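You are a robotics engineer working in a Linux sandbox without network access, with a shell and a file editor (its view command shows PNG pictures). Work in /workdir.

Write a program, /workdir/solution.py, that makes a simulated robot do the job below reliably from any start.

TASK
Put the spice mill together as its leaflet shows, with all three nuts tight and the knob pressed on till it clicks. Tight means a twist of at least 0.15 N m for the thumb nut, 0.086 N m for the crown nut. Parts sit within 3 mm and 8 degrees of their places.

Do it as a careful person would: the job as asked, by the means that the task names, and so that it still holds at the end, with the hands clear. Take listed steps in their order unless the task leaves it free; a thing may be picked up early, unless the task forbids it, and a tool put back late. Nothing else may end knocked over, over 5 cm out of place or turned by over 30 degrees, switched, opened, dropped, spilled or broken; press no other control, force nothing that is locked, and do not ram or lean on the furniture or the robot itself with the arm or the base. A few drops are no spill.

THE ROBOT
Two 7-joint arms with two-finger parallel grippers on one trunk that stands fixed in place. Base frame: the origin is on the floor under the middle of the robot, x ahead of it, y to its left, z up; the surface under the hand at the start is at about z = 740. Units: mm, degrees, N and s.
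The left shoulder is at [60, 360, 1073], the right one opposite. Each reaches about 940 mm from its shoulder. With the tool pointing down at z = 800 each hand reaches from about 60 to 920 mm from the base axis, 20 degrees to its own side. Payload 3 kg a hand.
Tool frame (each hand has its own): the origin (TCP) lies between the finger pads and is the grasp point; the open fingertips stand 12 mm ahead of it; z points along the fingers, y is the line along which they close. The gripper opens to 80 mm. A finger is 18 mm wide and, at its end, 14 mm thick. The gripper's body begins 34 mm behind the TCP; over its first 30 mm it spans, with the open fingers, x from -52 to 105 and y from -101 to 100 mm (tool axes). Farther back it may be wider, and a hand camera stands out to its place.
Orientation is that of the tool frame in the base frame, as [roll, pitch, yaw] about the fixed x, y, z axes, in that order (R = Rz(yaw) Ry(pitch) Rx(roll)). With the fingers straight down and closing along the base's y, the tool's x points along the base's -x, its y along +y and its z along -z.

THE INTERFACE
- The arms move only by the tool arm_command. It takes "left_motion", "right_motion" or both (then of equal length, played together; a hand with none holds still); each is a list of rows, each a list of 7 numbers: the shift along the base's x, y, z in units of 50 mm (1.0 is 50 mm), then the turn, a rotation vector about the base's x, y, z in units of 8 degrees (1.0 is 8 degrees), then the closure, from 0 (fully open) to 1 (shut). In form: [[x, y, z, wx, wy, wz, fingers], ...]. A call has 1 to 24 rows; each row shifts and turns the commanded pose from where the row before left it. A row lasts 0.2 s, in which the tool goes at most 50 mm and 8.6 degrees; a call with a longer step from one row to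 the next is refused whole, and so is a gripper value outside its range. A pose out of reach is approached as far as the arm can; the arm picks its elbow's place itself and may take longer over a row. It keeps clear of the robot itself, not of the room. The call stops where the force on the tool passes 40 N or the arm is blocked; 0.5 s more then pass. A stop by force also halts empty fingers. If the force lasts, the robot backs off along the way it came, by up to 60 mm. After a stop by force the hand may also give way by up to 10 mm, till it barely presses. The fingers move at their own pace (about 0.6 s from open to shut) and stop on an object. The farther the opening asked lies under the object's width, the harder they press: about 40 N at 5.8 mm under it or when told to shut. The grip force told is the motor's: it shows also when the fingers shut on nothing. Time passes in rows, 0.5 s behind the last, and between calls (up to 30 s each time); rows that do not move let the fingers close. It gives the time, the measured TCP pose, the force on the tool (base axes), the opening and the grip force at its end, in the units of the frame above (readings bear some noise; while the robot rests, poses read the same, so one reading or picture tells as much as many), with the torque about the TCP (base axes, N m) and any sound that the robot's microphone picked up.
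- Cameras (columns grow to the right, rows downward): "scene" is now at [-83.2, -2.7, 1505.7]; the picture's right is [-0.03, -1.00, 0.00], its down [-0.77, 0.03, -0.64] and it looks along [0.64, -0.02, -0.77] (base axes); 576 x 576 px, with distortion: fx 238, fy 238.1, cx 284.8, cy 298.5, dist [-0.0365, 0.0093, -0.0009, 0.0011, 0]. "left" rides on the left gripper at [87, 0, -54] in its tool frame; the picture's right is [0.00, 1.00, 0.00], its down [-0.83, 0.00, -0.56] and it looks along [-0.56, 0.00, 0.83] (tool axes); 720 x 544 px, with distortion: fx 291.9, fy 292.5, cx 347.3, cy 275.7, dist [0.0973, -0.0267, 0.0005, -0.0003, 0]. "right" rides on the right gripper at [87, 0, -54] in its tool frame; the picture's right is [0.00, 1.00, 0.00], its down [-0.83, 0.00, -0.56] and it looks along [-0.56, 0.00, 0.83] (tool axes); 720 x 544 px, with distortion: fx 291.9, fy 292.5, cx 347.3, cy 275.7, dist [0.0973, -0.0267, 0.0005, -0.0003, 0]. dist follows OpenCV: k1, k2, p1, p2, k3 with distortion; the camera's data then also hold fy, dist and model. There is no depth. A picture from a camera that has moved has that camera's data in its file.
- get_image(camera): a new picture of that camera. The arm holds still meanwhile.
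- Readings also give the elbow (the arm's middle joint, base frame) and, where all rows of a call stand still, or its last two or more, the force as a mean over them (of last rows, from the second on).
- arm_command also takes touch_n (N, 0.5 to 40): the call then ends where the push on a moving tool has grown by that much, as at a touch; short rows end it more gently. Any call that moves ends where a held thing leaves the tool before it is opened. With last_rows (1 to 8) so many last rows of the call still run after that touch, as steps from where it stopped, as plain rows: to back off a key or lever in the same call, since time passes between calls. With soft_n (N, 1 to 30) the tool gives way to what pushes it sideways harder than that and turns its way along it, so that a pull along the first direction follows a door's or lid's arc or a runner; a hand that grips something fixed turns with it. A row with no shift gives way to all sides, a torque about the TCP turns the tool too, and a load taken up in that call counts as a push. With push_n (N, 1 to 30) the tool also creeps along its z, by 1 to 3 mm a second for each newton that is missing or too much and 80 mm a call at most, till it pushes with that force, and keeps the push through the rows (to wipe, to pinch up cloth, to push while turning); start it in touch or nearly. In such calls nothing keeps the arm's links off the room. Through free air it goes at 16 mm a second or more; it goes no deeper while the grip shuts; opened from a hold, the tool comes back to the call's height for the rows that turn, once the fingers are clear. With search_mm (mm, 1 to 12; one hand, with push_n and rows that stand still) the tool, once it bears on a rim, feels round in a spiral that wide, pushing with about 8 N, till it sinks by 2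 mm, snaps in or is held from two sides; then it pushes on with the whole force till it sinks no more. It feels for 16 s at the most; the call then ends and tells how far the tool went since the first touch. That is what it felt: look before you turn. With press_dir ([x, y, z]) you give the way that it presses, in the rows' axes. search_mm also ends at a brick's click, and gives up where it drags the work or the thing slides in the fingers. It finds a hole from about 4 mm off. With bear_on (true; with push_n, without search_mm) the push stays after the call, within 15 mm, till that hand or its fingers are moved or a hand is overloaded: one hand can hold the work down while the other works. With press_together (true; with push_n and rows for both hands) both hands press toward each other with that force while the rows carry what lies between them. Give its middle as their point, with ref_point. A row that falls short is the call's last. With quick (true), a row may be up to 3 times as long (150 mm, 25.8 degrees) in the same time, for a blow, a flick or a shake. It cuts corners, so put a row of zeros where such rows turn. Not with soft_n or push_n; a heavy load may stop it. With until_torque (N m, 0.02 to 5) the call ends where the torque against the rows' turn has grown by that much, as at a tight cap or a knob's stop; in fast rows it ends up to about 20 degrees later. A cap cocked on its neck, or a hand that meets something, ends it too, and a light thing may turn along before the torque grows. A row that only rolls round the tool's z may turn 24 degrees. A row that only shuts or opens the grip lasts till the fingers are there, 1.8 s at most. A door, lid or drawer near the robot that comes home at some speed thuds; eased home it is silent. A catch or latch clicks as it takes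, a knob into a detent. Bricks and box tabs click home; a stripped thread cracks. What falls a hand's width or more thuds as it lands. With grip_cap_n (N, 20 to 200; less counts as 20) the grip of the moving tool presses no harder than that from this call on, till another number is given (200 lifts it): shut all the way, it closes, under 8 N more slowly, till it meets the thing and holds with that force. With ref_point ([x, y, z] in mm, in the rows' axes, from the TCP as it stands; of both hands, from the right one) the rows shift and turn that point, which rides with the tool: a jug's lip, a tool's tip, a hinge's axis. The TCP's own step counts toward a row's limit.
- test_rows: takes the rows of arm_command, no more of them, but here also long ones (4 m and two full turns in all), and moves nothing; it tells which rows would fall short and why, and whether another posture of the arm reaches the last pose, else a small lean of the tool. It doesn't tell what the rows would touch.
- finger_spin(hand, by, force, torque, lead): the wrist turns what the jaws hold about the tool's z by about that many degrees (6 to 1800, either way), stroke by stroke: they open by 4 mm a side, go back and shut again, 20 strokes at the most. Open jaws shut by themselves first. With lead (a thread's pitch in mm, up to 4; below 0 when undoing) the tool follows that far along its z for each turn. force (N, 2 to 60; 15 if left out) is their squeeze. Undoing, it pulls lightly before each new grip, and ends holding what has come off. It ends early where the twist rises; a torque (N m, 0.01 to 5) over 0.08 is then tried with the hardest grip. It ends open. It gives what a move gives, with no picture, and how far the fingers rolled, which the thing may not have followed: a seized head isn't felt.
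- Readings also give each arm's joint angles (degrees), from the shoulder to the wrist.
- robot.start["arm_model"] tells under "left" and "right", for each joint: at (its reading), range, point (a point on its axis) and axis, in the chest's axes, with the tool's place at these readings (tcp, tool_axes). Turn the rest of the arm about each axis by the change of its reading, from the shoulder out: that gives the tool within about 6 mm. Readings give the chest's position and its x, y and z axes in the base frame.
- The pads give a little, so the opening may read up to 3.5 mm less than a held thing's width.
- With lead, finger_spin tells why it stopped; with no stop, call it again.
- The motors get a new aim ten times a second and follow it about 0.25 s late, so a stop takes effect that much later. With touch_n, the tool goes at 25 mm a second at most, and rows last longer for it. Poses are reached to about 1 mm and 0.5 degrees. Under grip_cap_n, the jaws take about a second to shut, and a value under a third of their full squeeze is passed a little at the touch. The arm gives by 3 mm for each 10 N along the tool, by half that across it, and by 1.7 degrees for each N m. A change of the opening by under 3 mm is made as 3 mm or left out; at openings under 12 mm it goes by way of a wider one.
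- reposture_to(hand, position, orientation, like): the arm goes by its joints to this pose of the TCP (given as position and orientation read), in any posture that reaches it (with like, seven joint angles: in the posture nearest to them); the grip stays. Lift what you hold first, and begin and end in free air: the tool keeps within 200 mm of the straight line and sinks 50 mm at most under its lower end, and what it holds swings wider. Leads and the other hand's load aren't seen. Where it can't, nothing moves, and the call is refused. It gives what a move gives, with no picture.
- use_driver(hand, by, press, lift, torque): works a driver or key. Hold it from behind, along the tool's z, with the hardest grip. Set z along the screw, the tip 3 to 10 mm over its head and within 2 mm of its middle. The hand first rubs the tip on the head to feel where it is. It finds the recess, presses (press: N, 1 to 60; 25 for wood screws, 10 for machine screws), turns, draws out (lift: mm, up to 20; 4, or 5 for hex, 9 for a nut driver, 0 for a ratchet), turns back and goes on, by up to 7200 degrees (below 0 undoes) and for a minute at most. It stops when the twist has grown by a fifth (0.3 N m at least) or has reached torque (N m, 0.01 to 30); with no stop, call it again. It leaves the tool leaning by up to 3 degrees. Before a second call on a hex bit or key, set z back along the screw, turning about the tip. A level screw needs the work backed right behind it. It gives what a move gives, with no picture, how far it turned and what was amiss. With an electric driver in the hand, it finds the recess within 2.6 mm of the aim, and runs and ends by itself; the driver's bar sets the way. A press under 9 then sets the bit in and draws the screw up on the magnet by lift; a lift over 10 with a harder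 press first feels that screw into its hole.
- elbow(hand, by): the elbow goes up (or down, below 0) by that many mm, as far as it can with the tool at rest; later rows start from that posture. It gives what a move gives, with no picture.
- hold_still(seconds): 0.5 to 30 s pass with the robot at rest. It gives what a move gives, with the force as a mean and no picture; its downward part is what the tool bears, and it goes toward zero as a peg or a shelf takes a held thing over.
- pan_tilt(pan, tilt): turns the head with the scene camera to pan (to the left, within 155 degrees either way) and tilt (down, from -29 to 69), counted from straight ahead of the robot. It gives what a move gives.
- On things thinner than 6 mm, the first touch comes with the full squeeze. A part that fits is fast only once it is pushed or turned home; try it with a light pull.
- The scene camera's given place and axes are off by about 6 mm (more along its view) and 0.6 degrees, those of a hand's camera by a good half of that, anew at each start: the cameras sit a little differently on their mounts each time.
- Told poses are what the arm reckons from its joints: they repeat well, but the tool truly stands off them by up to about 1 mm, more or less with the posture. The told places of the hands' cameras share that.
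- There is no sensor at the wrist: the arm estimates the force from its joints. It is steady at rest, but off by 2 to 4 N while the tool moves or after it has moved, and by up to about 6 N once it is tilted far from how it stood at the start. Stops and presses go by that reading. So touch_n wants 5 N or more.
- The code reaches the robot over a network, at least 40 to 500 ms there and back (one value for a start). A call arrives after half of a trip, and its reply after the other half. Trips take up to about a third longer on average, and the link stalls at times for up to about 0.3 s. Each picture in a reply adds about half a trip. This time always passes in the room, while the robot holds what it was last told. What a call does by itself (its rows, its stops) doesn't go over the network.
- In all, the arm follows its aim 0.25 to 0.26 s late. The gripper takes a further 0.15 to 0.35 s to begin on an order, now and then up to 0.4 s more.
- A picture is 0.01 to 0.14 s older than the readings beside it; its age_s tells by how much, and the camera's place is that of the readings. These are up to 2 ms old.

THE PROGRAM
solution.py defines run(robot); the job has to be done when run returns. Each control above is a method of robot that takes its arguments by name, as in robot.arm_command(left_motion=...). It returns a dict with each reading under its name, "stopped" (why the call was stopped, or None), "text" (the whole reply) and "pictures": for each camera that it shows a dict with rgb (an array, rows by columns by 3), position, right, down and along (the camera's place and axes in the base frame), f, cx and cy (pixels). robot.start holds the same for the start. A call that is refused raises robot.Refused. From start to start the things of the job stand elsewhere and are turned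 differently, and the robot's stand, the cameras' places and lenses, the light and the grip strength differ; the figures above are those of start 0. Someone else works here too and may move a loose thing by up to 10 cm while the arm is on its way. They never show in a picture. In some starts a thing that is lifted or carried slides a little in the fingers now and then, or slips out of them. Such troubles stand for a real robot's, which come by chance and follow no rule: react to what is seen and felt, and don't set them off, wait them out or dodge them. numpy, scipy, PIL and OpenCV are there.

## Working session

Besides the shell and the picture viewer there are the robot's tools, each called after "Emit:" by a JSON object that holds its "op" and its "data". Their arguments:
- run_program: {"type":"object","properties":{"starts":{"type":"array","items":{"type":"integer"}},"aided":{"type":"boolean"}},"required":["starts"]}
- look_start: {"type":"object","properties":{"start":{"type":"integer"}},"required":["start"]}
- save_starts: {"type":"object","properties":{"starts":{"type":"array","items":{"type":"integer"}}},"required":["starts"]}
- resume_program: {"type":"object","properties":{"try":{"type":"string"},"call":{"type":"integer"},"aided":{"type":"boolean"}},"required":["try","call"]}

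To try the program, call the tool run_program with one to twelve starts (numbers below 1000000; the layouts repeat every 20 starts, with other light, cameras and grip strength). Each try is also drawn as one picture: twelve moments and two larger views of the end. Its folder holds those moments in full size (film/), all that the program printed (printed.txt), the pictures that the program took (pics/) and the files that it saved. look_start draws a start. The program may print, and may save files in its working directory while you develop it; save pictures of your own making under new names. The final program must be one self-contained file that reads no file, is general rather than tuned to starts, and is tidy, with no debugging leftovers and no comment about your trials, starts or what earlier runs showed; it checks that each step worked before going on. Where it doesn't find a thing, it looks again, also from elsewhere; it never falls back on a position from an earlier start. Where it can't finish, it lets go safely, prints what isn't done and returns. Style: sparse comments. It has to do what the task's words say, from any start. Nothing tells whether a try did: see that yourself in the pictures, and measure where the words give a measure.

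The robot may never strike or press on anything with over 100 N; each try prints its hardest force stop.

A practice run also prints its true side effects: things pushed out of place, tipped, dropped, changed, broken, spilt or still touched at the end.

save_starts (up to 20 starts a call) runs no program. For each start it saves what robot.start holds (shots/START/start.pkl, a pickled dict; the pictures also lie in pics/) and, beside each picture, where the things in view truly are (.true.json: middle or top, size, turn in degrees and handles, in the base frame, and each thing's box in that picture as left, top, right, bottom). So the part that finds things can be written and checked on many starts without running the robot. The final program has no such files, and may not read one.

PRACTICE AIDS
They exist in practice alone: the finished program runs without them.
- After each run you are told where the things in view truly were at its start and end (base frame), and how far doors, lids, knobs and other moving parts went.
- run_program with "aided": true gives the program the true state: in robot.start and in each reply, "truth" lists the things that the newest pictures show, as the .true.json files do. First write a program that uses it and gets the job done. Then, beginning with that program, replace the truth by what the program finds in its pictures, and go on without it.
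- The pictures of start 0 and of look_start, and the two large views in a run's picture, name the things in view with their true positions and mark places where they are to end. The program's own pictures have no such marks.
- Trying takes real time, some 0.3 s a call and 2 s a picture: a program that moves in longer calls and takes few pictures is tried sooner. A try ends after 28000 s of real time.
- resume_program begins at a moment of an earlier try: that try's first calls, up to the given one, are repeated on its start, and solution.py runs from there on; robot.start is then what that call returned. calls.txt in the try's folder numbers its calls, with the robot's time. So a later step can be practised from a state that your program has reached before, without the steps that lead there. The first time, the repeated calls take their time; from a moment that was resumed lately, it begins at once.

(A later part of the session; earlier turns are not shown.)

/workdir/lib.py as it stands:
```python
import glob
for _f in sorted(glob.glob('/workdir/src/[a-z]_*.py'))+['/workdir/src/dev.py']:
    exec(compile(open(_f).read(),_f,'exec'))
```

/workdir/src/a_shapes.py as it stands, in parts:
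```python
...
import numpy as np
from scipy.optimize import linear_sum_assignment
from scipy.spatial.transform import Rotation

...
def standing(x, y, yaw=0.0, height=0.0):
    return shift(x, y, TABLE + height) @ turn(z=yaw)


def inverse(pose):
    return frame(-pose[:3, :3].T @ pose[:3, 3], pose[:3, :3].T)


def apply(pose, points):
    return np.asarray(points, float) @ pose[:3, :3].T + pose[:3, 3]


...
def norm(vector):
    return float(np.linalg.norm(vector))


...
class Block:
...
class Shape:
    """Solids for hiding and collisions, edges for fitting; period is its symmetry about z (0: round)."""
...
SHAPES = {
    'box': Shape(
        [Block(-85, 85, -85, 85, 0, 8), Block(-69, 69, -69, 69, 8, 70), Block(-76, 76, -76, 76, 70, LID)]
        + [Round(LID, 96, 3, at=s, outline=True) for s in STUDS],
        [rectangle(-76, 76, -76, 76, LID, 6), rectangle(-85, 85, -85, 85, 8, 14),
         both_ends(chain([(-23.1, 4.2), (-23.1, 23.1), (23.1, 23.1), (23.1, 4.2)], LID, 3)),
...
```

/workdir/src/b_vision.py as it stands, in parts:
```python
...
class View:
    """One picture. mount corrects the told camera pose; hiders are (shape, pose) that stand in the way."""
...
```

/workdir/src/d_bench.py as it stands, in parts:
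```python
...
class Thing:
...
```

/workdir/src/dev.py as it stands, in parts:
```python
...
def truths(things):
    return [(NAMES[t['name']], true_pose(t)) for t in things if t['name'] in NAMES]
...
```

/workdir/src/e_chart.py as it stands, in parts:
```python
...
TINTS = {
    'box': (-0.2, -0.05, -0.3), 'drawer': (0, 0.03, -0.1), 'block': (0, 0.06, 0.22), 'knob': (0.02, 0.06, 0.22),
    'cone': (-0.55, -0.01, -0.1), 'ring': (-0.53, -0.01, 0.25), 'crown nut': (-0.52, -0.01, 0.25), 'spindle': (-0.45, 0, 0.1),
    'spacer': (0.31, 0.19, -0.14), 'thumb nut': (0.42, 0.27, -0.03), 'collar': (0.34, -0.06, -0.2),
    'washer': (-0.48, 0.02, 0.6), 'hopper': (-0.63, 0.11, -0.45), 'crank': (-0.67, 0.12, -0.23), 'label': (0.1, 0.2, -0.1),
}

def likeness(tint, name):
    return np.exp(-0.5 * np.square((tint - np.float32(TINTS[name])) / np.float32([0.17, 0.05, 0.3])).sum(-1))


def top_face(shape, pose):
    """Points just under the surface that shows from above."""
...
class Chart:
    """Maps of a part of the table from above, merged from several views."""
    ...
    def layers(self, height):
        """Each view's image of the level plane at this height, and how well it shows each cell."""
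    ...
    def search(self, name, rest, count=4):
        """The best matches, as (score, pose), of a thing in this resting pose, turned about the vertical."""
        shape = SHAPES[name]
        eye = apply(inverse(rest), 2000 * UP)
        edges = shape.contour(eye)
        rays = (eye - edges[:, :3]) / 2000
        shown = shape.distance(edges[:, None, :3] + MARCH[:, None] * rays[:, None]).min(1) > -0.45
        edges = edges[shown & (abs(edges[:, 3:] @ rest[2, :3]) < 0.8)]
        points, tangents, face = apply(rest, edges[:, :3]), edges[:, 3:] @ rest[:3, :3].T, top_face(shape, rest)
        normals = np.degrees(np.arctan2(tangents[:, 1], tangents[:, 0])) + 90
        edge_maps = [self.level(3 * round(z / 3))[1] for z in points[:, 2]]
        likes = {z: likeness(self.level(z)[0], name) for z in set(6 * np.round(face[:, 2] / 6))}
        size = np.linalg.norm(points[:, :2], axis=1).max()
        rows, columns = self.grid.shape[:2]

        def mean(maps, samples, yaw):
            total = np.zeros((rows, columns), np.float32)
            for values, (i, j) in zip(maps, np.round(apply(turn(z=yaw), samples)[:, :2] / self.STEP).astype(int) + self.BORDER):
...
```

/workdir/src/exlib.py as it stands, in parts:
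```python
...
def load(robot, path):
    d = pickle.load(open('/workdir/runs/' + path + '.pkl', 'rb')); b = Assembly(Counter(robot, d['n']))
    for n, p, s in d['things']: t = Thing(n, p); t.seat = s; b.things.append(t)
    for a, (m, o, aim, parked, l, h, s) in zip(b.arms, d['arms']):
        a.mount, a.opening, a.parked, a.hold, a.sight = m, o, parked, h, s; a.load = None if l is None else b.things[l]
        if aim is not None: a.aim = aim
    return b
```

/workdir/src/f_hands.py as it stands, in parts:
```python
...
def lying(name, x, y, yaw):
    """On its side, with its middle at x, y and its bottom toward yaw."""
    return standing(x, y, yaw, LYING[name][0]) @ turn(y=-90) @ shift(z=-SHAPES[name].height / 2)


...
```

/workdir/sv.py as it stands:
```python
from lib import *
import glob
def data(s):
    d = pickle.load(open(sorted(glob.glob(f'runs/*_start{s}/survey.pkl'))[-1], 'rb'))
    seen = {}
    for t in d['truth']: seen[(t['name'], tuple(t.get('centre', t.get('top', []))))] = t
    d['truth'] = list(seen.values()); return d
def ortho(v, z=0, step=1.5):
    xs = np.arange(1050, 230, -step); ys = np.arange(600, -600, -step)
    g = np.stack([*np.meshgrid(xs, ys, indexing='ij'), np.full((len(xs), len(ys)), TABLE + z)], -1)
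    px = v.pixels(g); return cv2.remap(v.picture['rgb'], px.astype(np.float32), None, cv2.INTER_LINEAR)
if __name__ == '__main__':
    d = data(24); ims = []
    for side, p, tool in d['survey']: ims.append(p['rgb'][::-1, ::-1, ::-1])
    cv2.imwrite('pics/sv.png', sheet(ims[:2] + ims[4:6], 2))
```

```bash
cd /workdir && python3 - <<'EOF'
s=open('src/e_chart.py').read()
s=s.replace("'box': (-0.2, -0.05, -0.3), 'drawer': (0, 0.03, -0.1),","'box': (-0.21, -0.045, -0.2), 'drawer': (0.3, 0.19, -0.25),")
s=s.replace(", 'label': (0.1, 0.2, -0.1),",",")
s=s.replace('''def likeness(''','''MARKS = {'drawer': Shape([Block(-6, 6, -28, -19, 13, 25)])}


def likeness(''').replace("}\n\n\nMARKS","}\nMARKS")
s=s.replace("top_face(shape, rest)\n","top_face(MARKS.get(name, shape), rest)\n")
s+='''

class Terrain:
    """Whatever else stands on the table, as a field of distances: a leaflet leans back, all else is taken as low."""

    STEP = 4.0

    def __init__(self, chart, things):
        odd, pale = np.full((2, *chart.grid.shape[:2]), np.nan, np.float32)
        for view, image, weight in chart.layers(0):
            tint = np.where(weight[..., None] > 0.03, view.tint(image), np.nan)
            odd = np.fmin(odd, np.linalg.norm(np.minimum(tint, [9, 9, 0.3]) / [0.25, 0.05, 0.35], axis=2))
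            paper = ((tint[..., 0] < -0.3) & (tint[..., 2] > -0.15)).astype(np.uint8)
            pale = np.fmin(pale, np.where(weight > 0.03, cv2.morphologyEx(paper, cv2.MORPH_CLOSE, np.ones((3, 45))), np.nan))
        clutter = cv2.morphologyEx((odd > 1.6).astype(np.uint8), cv2.MORPH_OPEN, np.ones((3, 3)))
        for thing in things:
            hull = cv2.convexHull(((apply(thing.pose, thing.shape.skin)[:, 1::-1] - chart.low[::-1]) / chart.STEP).astype(np.int32))
            cv2.fillConvexPoly(clutter, hull, 0)
            cv2.polylines(clutter, [hull], True, 0, int(min(18 + thing.shape.height / 2, 40)))
        heights = 30.0 * cv2.dilate(clutter, np.ones((3, 3)))
        sheet = cv2.morphologyEx((pale > 0).astype(np.uint8), cv2.MORPH_OPEN, np.ones((3, 40)))
        rows = np.flatnonzero(sheet.sum(1) * chart.STEP > 130)
        if len(rows):
            columns = np.flatnonzero(sheet[rows[0]:rows[0] + 20].any(0))
            heights[rows[0] - 2:, max(columns[0] - 5, 0):columns[-1] + 6] = np.minimum(
                8 + 2 * chart.STEP * np.arange(len(heights) - rows[0] + 2), 275)[:, None]
        self.heights = heights[::2, ::2]
        levels = np.arange(0, 320, self.STEP)
        self.field = self.STEP * distance_transform_edt(np.pad(self.heights[..., None] <= levels, 0)) - 2
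        self.low = np.array([*chart.low, 0.0])
        self.high = self.low + self.STEP * (np.array(self.field.shape) - 1)
        self.skin, self.radius, self.height = np.zeros((0, 3)), np.inf, 0.0

    def distance(self, points):
        cells = np.round((np.clip(points, self.low, self.high) - self.low) / self.STEP).astype(int)
        return self.field[tuple(np.moveaxis(cells, -1, 0))]
'''
s=s.replace("np.pad(self.heights[..., None] <= levels, 0)","self.heights[..., None] <= levels")
open('src/e_chart.py','w').write(s)
s=open('src/a_shapes.py').read()
s=s.replace("from scipy.optimize import linear_sum_assignment\n","from scipy.ndimage import distance_transform_edt\n")
open('src/a_shapes.py','w').write(s)
EOF
cat > sv3.py <<'EOF'
from sv import *
import sys
res={}; ims=[]
for s in map(int,sys.argv[2:]):
    d=data(s); T=truths(d['truth']); t0=time.time()
    mounts,pose=pickle.load(open(f'pics/mount{s}.pkl','rb'))
    views=[View(p,mounts[side],tool) for side,p,tool in d['survey']]
    for v in views: v.hiders=[(SHAPES['box'],pose)]
    ch=Chart(views); t0=time.time(); te=Terrain(ch,[Thing(n,p) for n,p in T]); 
    im=cv2.applyColorMap(np.clip(te.heights*2,0,255).astype(np.uint8),cv2.COLORMAP_JET)
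    for n,p in T: cv2.polylines(im,[cv2.convexHull(((apply(p,SHAPES[n].skin)[:,1::-1]-ch.low[::-1])/4).astype(np.int32))],True,(255,255,255),1)
    ims.append(cv2.resize(im[::-1,::-1],None,fx=1.4,fy=1.4))
    lf=[t['centre'] for t in d['truth'] if t['name']=='spice mill leaflet'][0]; r=np.argwhere(te.heights[:,:]>40)
    print(s,'leaflet true',lf[0]-97,lf[1]-210,lf[1]+210,'found',(r[:,0].min()*4+260-20,r[:,1].min()*4-600,r[:,1].max()*4-600) if len(r) else None,round(time.time()-t0,1))
    for n in ('drawer','knob'):
        sh=SHAPES[n]; rest=inverse(standing(0,0))@lying(n,0,0,0) if n=='knob' else np.eye(4)
        m=ch.search(n,rest,8); good=[]; bad=[(0,'')]
        for sc,p in m:
            c=apply(p,(sh.low+sh.high)/2); dd,nn,q=min(((norm((apply(q,(SHAPES[k].low+SHAPES[k].high)/2)-c)[:2]),k,q) for k,q in T if k!='spindle'),key=lambda a:a[0])
            if nn==n and dd<8: good.append(sc)
            elif not (nn in (n,'block','drawer') and dd<55): bad.append((sc,nn[:4] if dd<40 else '-'))
        good=min((sorted(good)[::-1]+[0,0])[:1+(n=='thumb nut')])
        res.setdefault(n,[]).append(f'{good*100:.0f}/{max(bad)[0]*100:.0f}{max(bad)[1]}')
for n,r in res.items(): print(n.ljust(10),' '.join(x.ljust(9) for x in r))
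cv2.imwrite(f'pics/te{sys.argv[1]}.png',sheet(ims,4))
EOF
(python3 sv3.py a 20 21 22 23 24 25 26 > /tmp/a.txt & python3 sv3.py b 27 28 29 30 31 32 33 > /tmp/b.txt; wait); cat /tmp/a.txt /tmp/b.txt; python3 -c "
import cv2,numpy as np; cv2.imwrite('pics/sv.png',np.vstack([cv2.imread('pics/tea.png'),cv2.imread('pics/teb.png')]))"
```

```text
20 leaflet true 813.0 -166.0 254.0 found (np.int64(512), np.int64(-600), np.int64(-452)) 0.5
21 leaflet true 812.0 -170.0 250.0 found (np.int64(508), np.int64(-600), np.int64(-444)) 0.4
22 leaflet true 916.0 -164.0 256.0 found (np.int64(616), np.int64(-548), np.int64(-396)) 0.5
23 leaflet true 812.0 -170.0 250.0 found (np.int64(512), np.int64(-600), np.int64(-448)) 0.5
24 leaflet true 819.0 -250.0 170.0 found (np.int64(820), np.int64(-256), np.int64(176)) 0.4
25 leaflet true 861.0 -196.0 224.0 found (np.int64(860), np.int64(-204), np.int64(232)) 0.5
26 leaflet true 812.0 -220.0 200.0 found (np.int64(512), np.int64(-600), np.int64(-452)) 0.4
drawer     32/13-    39/13-    38/14-    0/15-     26/18-    33/23-    33/19-   
knob       37/21-    35/25-    36/20-    27/22-    26/20-    26/21-    28/21-   
27 leaflet true 810.0 -125.0 295.0 found (np.int64(512), np.int64(-600), np.int64(-456)) 0.5
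28 leaflet true 812.0 -170.0 250.0 found (np.int64(512), np.int64(-600), np.int64(-452)) 0.4
29 leaflet true 866.0 -120.0 300.0 found (np.int64(644), np.int64(-600), np.int64(-404)) 0.5
30 leaflet true 818.0 -76.0 344.0 found (np.int64(820), np.int64(-84), np.int64(356)) 0.5
31 leaflet true 818.0 -258.0 162.0 found (np.int64(512), np.int64(-600), np.int64(-452)) 0.4
32 leaflet true 812.0 -270.0 150.0 found (np.int64(812), np.int64(-276), np.int64(192)) 0.5
33 leaflet true 862.0 -120.0 300.0 found (np.int64(564), np.int64(-548), np.int64(-360)) 0.5
drawer     38/18-    36/13-    22/10knob 39/13-    42/13spac 34/15-    0/23-    
knob       32/18-    39/20-    24/18-    39/23-    31/22-    32/23-    34/21-   
```

View /workdir/pics/sv.png

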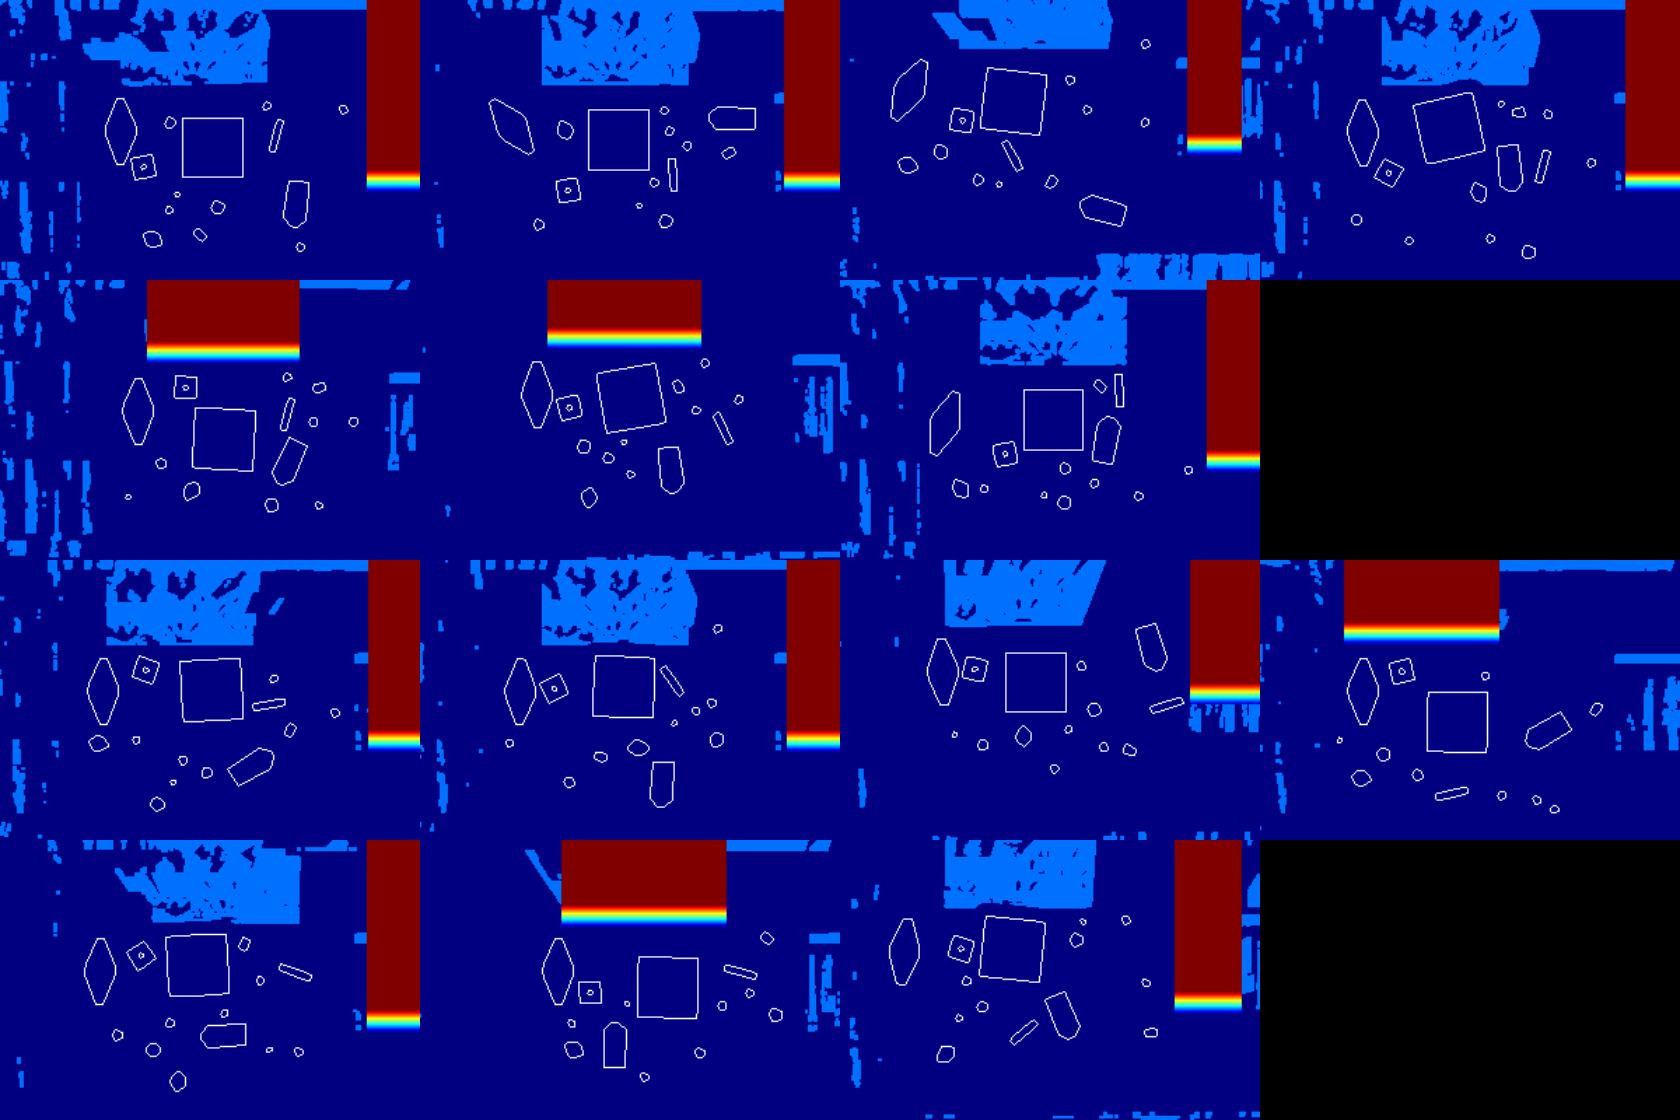

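```bash
cd /workdir && ls && wc -l src/*.py && cat build.sh lib.py && cat src/a_shapes.py
```

```text
__pycache__
build.sh
f1.py
f2.py
f3.py
fitlib.py
geo.py
k.py
layouts.py
lib.py
meas.py
mont.py
p_box.pkl
p_r.pkl
pics
runs
shots
solution.py
src
start0
sv.py
sv2.py
sv3.py
sv4.py
sv5.py
t1.py
t2.py
t3.py
tab.py
  269 src/a_shapes.py
  204 src/b_vision.py
  128 src/c_arm.py
  109 src/d_bench.py
   35 src/dev.py
  149 src/e_chart.py
   11 src/ex1.py
   16 src/ex10.py
   41 src/ex11.py
   40 src/ex12.py
   28 src/ex13.py
   16 src/ex14.py
   26 src/ex2.py
   24 src/ex3.py
   18 src/ex4.py
   17 src/ex5.py
   38 src/ex6.py
   20 src/ex7.py
   17 src/ex8.py
   11 src/ex9.py
   38 src/ex_base.py
   28 src/exlib.py
  214 src/f_hands.py
   81 src/g_steps.py
 1578 total
#!/bin/bash
cd /workdir; cat src/[a-z]_*.py ${1:+src/dev.py} "$@" > solution.py; python3 -m py_compile solution.py
import glob
for _f in sorted(glob.glob('/workdir/src/[a-z]_*.py'))+['/workdir/src/dev.py']:
    exec(compile(open(_f).read(),_f,'exec'))
"""Assembles the spice mill in the order of its leaflet. Units: mm, degrees, N."""
import functools
import itertools

import cv2
import numpy as np
from scipy.ndimage import distance_transform_edt
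from scipy.spatial.transform import Rotation

TABLE = 740.0
UP = np.array([0.0, 0.0, 1.0])


class Failed(Exception):
    """A step did not work."""


# ---------------------------------------------------------------- poses

def frame(position=(0, 0, 0), rotation=None):
    pose = np.eye(4)
    pose[:3, 3] = position
    if rotation is not None:
        pose[:3, :3] = rotation
    return pose


def shift(x=0.0, y=0.0, z=0.0):
    return frame((x, y, z))


def turn(x=0.0, y=0.0, z=0.0):
    return frame(rotation=Rotation.from_rotvec([x, y, z], degrees=True).as_matrix())


def standing(x, y, yaw=0.0, height=0.0):
    return shift(x, y, TABLE + height) @ turn(z=yaw)


def inverse(pose):
    return frame(-pose[:3, :3].T @ pose[:3, 3], pose[:3, :3].T)


def apply(pose, points):
    return np.asarray(points, float) @ pose[:3, :3].T + pose[:3, 3]


def spot(pose):
    return pose[:3, 3].copy()


def bearing(vector):
    return float(np.degrees(np.arctan2(vector[1], vector[0])))


def yaw_of(pose):
    return bearing(pose[:3, 0])


def tilt_of(pose):
    return float(np.degrees(np.arccos(np.clip(pose[2, 2], -1, 1))))


def heading(angle):
    return np.array([np.cos(np.radians(angle)), np.sin(np.radians(angle)), 0.0])


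def wrap(angle, period=360.0):
    return (angle + period / 2) % period - period / 2


def norm(vector):
    return float(np.linalg.norm(vector))


def apart(a, b):
    return norm(a[:2, 3] - b[:2, 3])


def rotation_between(a, b):
    return Rotation.from_matrix(b[:3, :3] @ a[:3, :3].T).as_rotvec(degrees=True)


def tool_at(position, yaw, pitch=0.0):
    """The camera looks toward yaw; a positive pitch swings the fingers that way too."""
    return frame(position) @ turn(z=yaw) @ turn(y=180 - pitch)


# ---------------------------------------------------------------- shapes

class Block:
    def __init__(self, x0, x1, y0, y1, z0, z1):
        self.low, self.high = np.sort([[x0, y0, z0], [x1, y1, z1]], axis=0).astype(float)

    def distance(self, points):
        out = np.maximum(self.low - points, points - self.high)
        return np.linalg.norm(np.maximum(out, 0), axis=-1) + np.minimum(out.max(-1), 0)

    def skin(self, step):
        lines = [np.linspace(a, b, int(np.ceil((b - a) / step)) + 1) for a, b in zip(self.low, self.high)]
        points = np.stack(np.meshgrid(*lines), -1).reshape(-1, 3)
        return points[self.distance(points) > -0.01]


class Round:
    def __init__(self, z0, z1, r0, r1=None, at=(0, 0), outline=False):
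        self.z0, self.z1, self.r0, self.r1 = z0, z1, r0, r0 if r1 is None else r1
        self.at, self.outline = np.array(at, float), outline

    def distance(self, points):
        z = points[..., 2]
        radial = np.linalg.norm(points[..., :2] - self.at, axis=-1) - np.interp(z, [self.z0, self.z1], [self.r0, self.r1])
        axial = np.maximum(self.z0 - z, z - self.z1)
        return np.hypot(np.maximum(radial, 0), np.maximum(axial, 0)) + np.minimum(np.maximum(radial, axial), 0)

    def skin(self, step):
        shares = np.linspace(0, 1, int(np.ceil((self.z1 - self.z0) / step)) + 1)
        rings = [(self.r0 + (self.r1 - self.r0) * s, self.z0 + (self.z1 - self.z0) * s) for s in shares]
        return np.vstack([circle(r, z, max(6, int(6.3 * r / step)), self.at)[:, :3] for r, z in rings])

    def silhouette(self, eye):
        away = eye[:2] - self.at
        slope = (self.r1 - self.r0) / (self.z1 - self.z0)
        cosine = (self.r0 + slope * (eye[2] - self.z0)) / max(norm(away), 1e-6)
        if abs(cosine) > 0.95:
            return []
        sides = [heading(bearing(away) + s * np.degrees(np.arccos(cosine)))[:2] for s in (1, -1)]
        count = int(np.clip((self.z1 - self.z0) / 1.5, 3, 14))
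        return [line([*(self.at + u * self.r0), self.z0], [*(self.at + u * self.r1), self.z1], count) for u in sides]


def line(a, b, count=10):
    """Edge samples, each a point and its tangent."""
    a, b = np.array(a, float), np.array(b, float)
    shares = (np.arange(count)[:, None] + 0.75) / (count + 0.5)
    return np.hstack([a + (b - a) * shares, np.tile((b - a) / norm(b - a), (count, 1))])


def circle(radius, z, count=32, at=(0, 0)):
    a = np.linspace(0, 2 * np.pi, count, endpoint=False)
    return np.column_stack([at[0] + radius * np.cos(a), at[1] + radius * np.sin(a), z + 0 * a, -np.sin(a), np.cos(a), 0 * a])


def chain(corners, z, step):
    return np.vstack([line([*a, z], [*b, z], max(3, int(norm(np.subtract(a, b)) / step)))
                      for a, b in zip(corners, corners[1:])])


def rectangle(x0, x1, y0, y1, z, step):
    return chain([(x0, y0), (x1, y0), (x1, y1), (x0, y1), (x0, y0)], z, step)


def both_ends(edges):
    return np.vstack([edges, edges * [-1, -1, 1, -1, -1, 1]])


class Shape:
    """Solids for hiding and collisions, edges for fitting; period is its symmetry about z (0: round)."""

    def __init__(self, solids, edges=(), voids=(), period=0):
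        self.solids, self.voids, self.period = solids, voids, period
        self.edges = np.vstack(edges) if len(edges) else np.zeros((0, 6))
        self.skin = np.vstack([s.skin(8) for s in solids])
        self.low, self.high = self.skin.min(0), self.skin.max(0)
        self.height = self.high[2]
        self.radius = np.linalg.norm(self.skin[:, :2], axis=1).max()

    def distance(self, points):
        distance = np.min([s.distance(points) for s in self.solids], axis=0)
        for void in self.voids:
            distance = np.maximum(distance, -void.distance(points))
        return distance

    def contour(self, eye):
        sides = [e for s in self.solids if isinstance(s, Round) and s.outline for e in s.silhouette(eye)]
        return np.vstack([self.edges] + sides)


def bored(height, radius, bore, extra=()):
    return Shape([Round(0, height, radius, outline=height > 10)],
                 [circle(radius - 0.15, height, 36), circle(bore, height, 24), *extra], [Round(-1, height + 1, bore)])


LID = 78.0
BUSH = 64.0
TIP = 152.0
STUDS = ((58.3, -58.3), (-58.3, 58.3))
CRANK_THROW = 72.0

SHAPES = {
    'box': Shape(
        [Block(-85, 85, -85, 85, 0, 8), Block(-69, 69, -69, 69, 8, 70), Block(-76, 76, -76, 76, 70, LID)]
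        + [Round(LID, 96, 3, at=s, outline=True) for s in STUDS],
        [rectangle(-76, 76, -76, 76, LID, 6), rectangle(-85, 85, -85, 85, 8, 14),
         both_ends(chain([(-23.1, 4.2), (-23.1, 23.1), (23.1, 23.1), (23.1, 4.2)], LID, 3)),
         both_ends(chain([(23.1, 4.2), (29.2, 4.2), (29.2, -4.2), (23.1, -4.2)], LID, 2)),
         circle(7.5, BUSH, 20), circle(4.5, BUSH, 14)],
        [Block(-23.1, 23.1, -23.1, 23.1, 70, 80), Block(-29.2, 29.2, -4.2, 4.2, 70, 80),
         Block(-17, 17, -17, 17, 60, 72), Block(-30.3, 30.3, -70, 36, 9, 48)], period=180),
    'drawer': Shape(
        [Block(-29, 29, 0, 100, 0, 35), Block(-32, 32, -8, 0, 0, 39.5), Block(-9, 9, -29, -8, 10, 28)],
        [chain([(29, 2), (29, 100), (-29, 100), (-29, 2)], 35, 4), rectangle(-25, 25, 4, 96, 35, 5),
         chain([(32, 0), (32, -8), (-32, -8), (-32, 0)], 39.5, 3)],
        [Block(-25, 25, 4, 96, 4, 40)], period=360),
    'block': Shape([Block(-30, 30, -30, 30, 0, 22)], [rectangle(-30, 30, -30, 30, 22, 4)], period=90),
    'spindle': Shape(
        [Round(0, 16, 4.2, outline=True), Round(16, 18, 7.5), Round(18, 84, 4.5, outline=True),
         Block(-3.2, 3.2, -3.2, 3.2, 84, 92), Round(92, 103, 2.9, outline=True)],
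        [circle(7.5, 18, 24)], period=90),
    'square': Shape(
        [Block(-3.2, 3.2, -3.2, 3.2, 85, 92), Round(92, 103, 2.9, outline=True)],
        [rectangle(-3.2, 3.2, -3.2, 3.2, 92, 0.8)]
        + [line((x, y, 85.5), (x, y, 92), 7) for x in (-3.2, 3.2) for y in (-3.2, 3.2)], period=90),
    'cone': Shape([Round(0, 6, 14.9), Round(6, 20, 14.9, 11.5, outline=True)],
                  [circle(11.5, 20, 36), circle(4.75, 20, 24), circle(14.9, 0, 20)], [Round(-1, 21, 4.75)]),
    'ring': Shape(
        [Round(0, 16, 22.3), Block(-28.1, 28.1, -3.55, 3.55, 0, 8)],
        [circle(22.2, 16, 44), circle(16.65, 16, 36),
         both_ends(chain([(22.5, 3.55), (28.1, 3.55), (28.1, -3.55), (22.5, -3.55)], 7.8, 1.2))],
        [Round(-1, 17, 16.65)], period=180),
    'spacer': bored(20, 8, 4.7),
    'hopper': Shape(
        [Round(0, 3, 34), Round(3, 34, 26, 43.6), Block(-93.4, 93.4, -10.9, 10.9, 0, 3.4),
         Block(-40, 40, -6, 6, 30, 36), Round(30, 42, 10.5)],
        [circle(43.6, 34.2, 44), circle(40.5, 34.2, 36), circle(10.5, 41.8, 24), circle(4.85, 41.8, 20),
         both_ends(chain([(46, 10.9), (93.4, 10.9), (93.4, -10.9), (46, -10.9)], 3.4, 3.5)),
         both_ends(circle(3.9, 3.4, 12, (82.5, 0))),
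         both_ends(line((13, 6, 36), (38, 6, 36), 7)), both_ends(line((13, -6, 36), (38, -6, 36), 7))],
        [Round(3, 34.1, 23, 40.5)], period=180),
    'thumb nut': Shape([Round(0, 4, 6), Round(4, 14, 12.2, outline=True)], [circle(12.1, 14, 36), circle(2.8, 14, 20)]),
    'washer': bored(5, 11, 4.7),
    'collar': bored(8, 18.8, 4.75),
    'crank': Shape(
        [Block(-10, 82, -9, 9, 0, 8), Round(8, 20, 3, at=(CRANK_THROW, 0), outline=True)],
        [rectangle(-10, 82, -9, 9, 7.8, 2.5), rectangle(-3.5, 3.5, -3.5, 3.5, 8, 1.4)], period=360),
    'crown nut': Shape([Round(0, 12, 11.4, outline=True), Round(12, 16, 10.5, 8.5), Round(16, 19, 8.5, 3)],
                       [circle(11.3, 12, 40), circle(11.4, 0, 24)]),
    'knob': Shape(
        [Round(0, 13, 9.3, outline=True), Round(13, 18, 9.3, 13, outline=True),
         Round(18, 29, 13, outline=True), Round(29, 34, 13, 7.6, outline=True)],
        [circle(9.2, 0, 20), circle(3, 0, 10), circle(9.3, 13, 16), circle(13, 29, 20), circle(7.6, 34, 16)]),
}


WRIST = Shape([Round(-70, -35, 45, 75), Round(-35, 70, 75)])
FAR = 30.0


def gap(a, pose_a, b, pose_b):
    """The distance between two shapes, counted up to FAR."""
    least = FAR
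    for one, other, relative in ((a, b, inverse(pose_b) @ pose_a), (b, a, inverse(pose_a) @ pose_b)):
        points = apply(relative, one.skin)
        points = points[((points > other.low - FAR) & (points < other.high + FAR)).all(1)]
        if len(points):
            least = min(least, float(other.distance(points).min()))
    return least


@functools.lru_cache(None)
def hand_shape(width):
    """The gripper in its tool frame: z runs along the fingers."""
    w = width / 2
    fingers = [b for s in (1, -1) for b in (
        Block(-9, 9, s * w, s * (w + 14), -5, 12), Block(-9.5, 9.5, s * (w + 9), s * (w + 21), -15, -5),
        Block(-10.5, 10.5, s * (w + 12), s * (w + 27), -34, -15))]
    return Shape(fingers + [
        Block(-21, 21, -101, 101, -105, -34), Block(-53, -21, -17, 17, -82, -43), Block(21, 75, -6, 6, -97, -70),
        Block(73, 110, -16, 16, -84, -47), Round(-250, -105, 47)])
```

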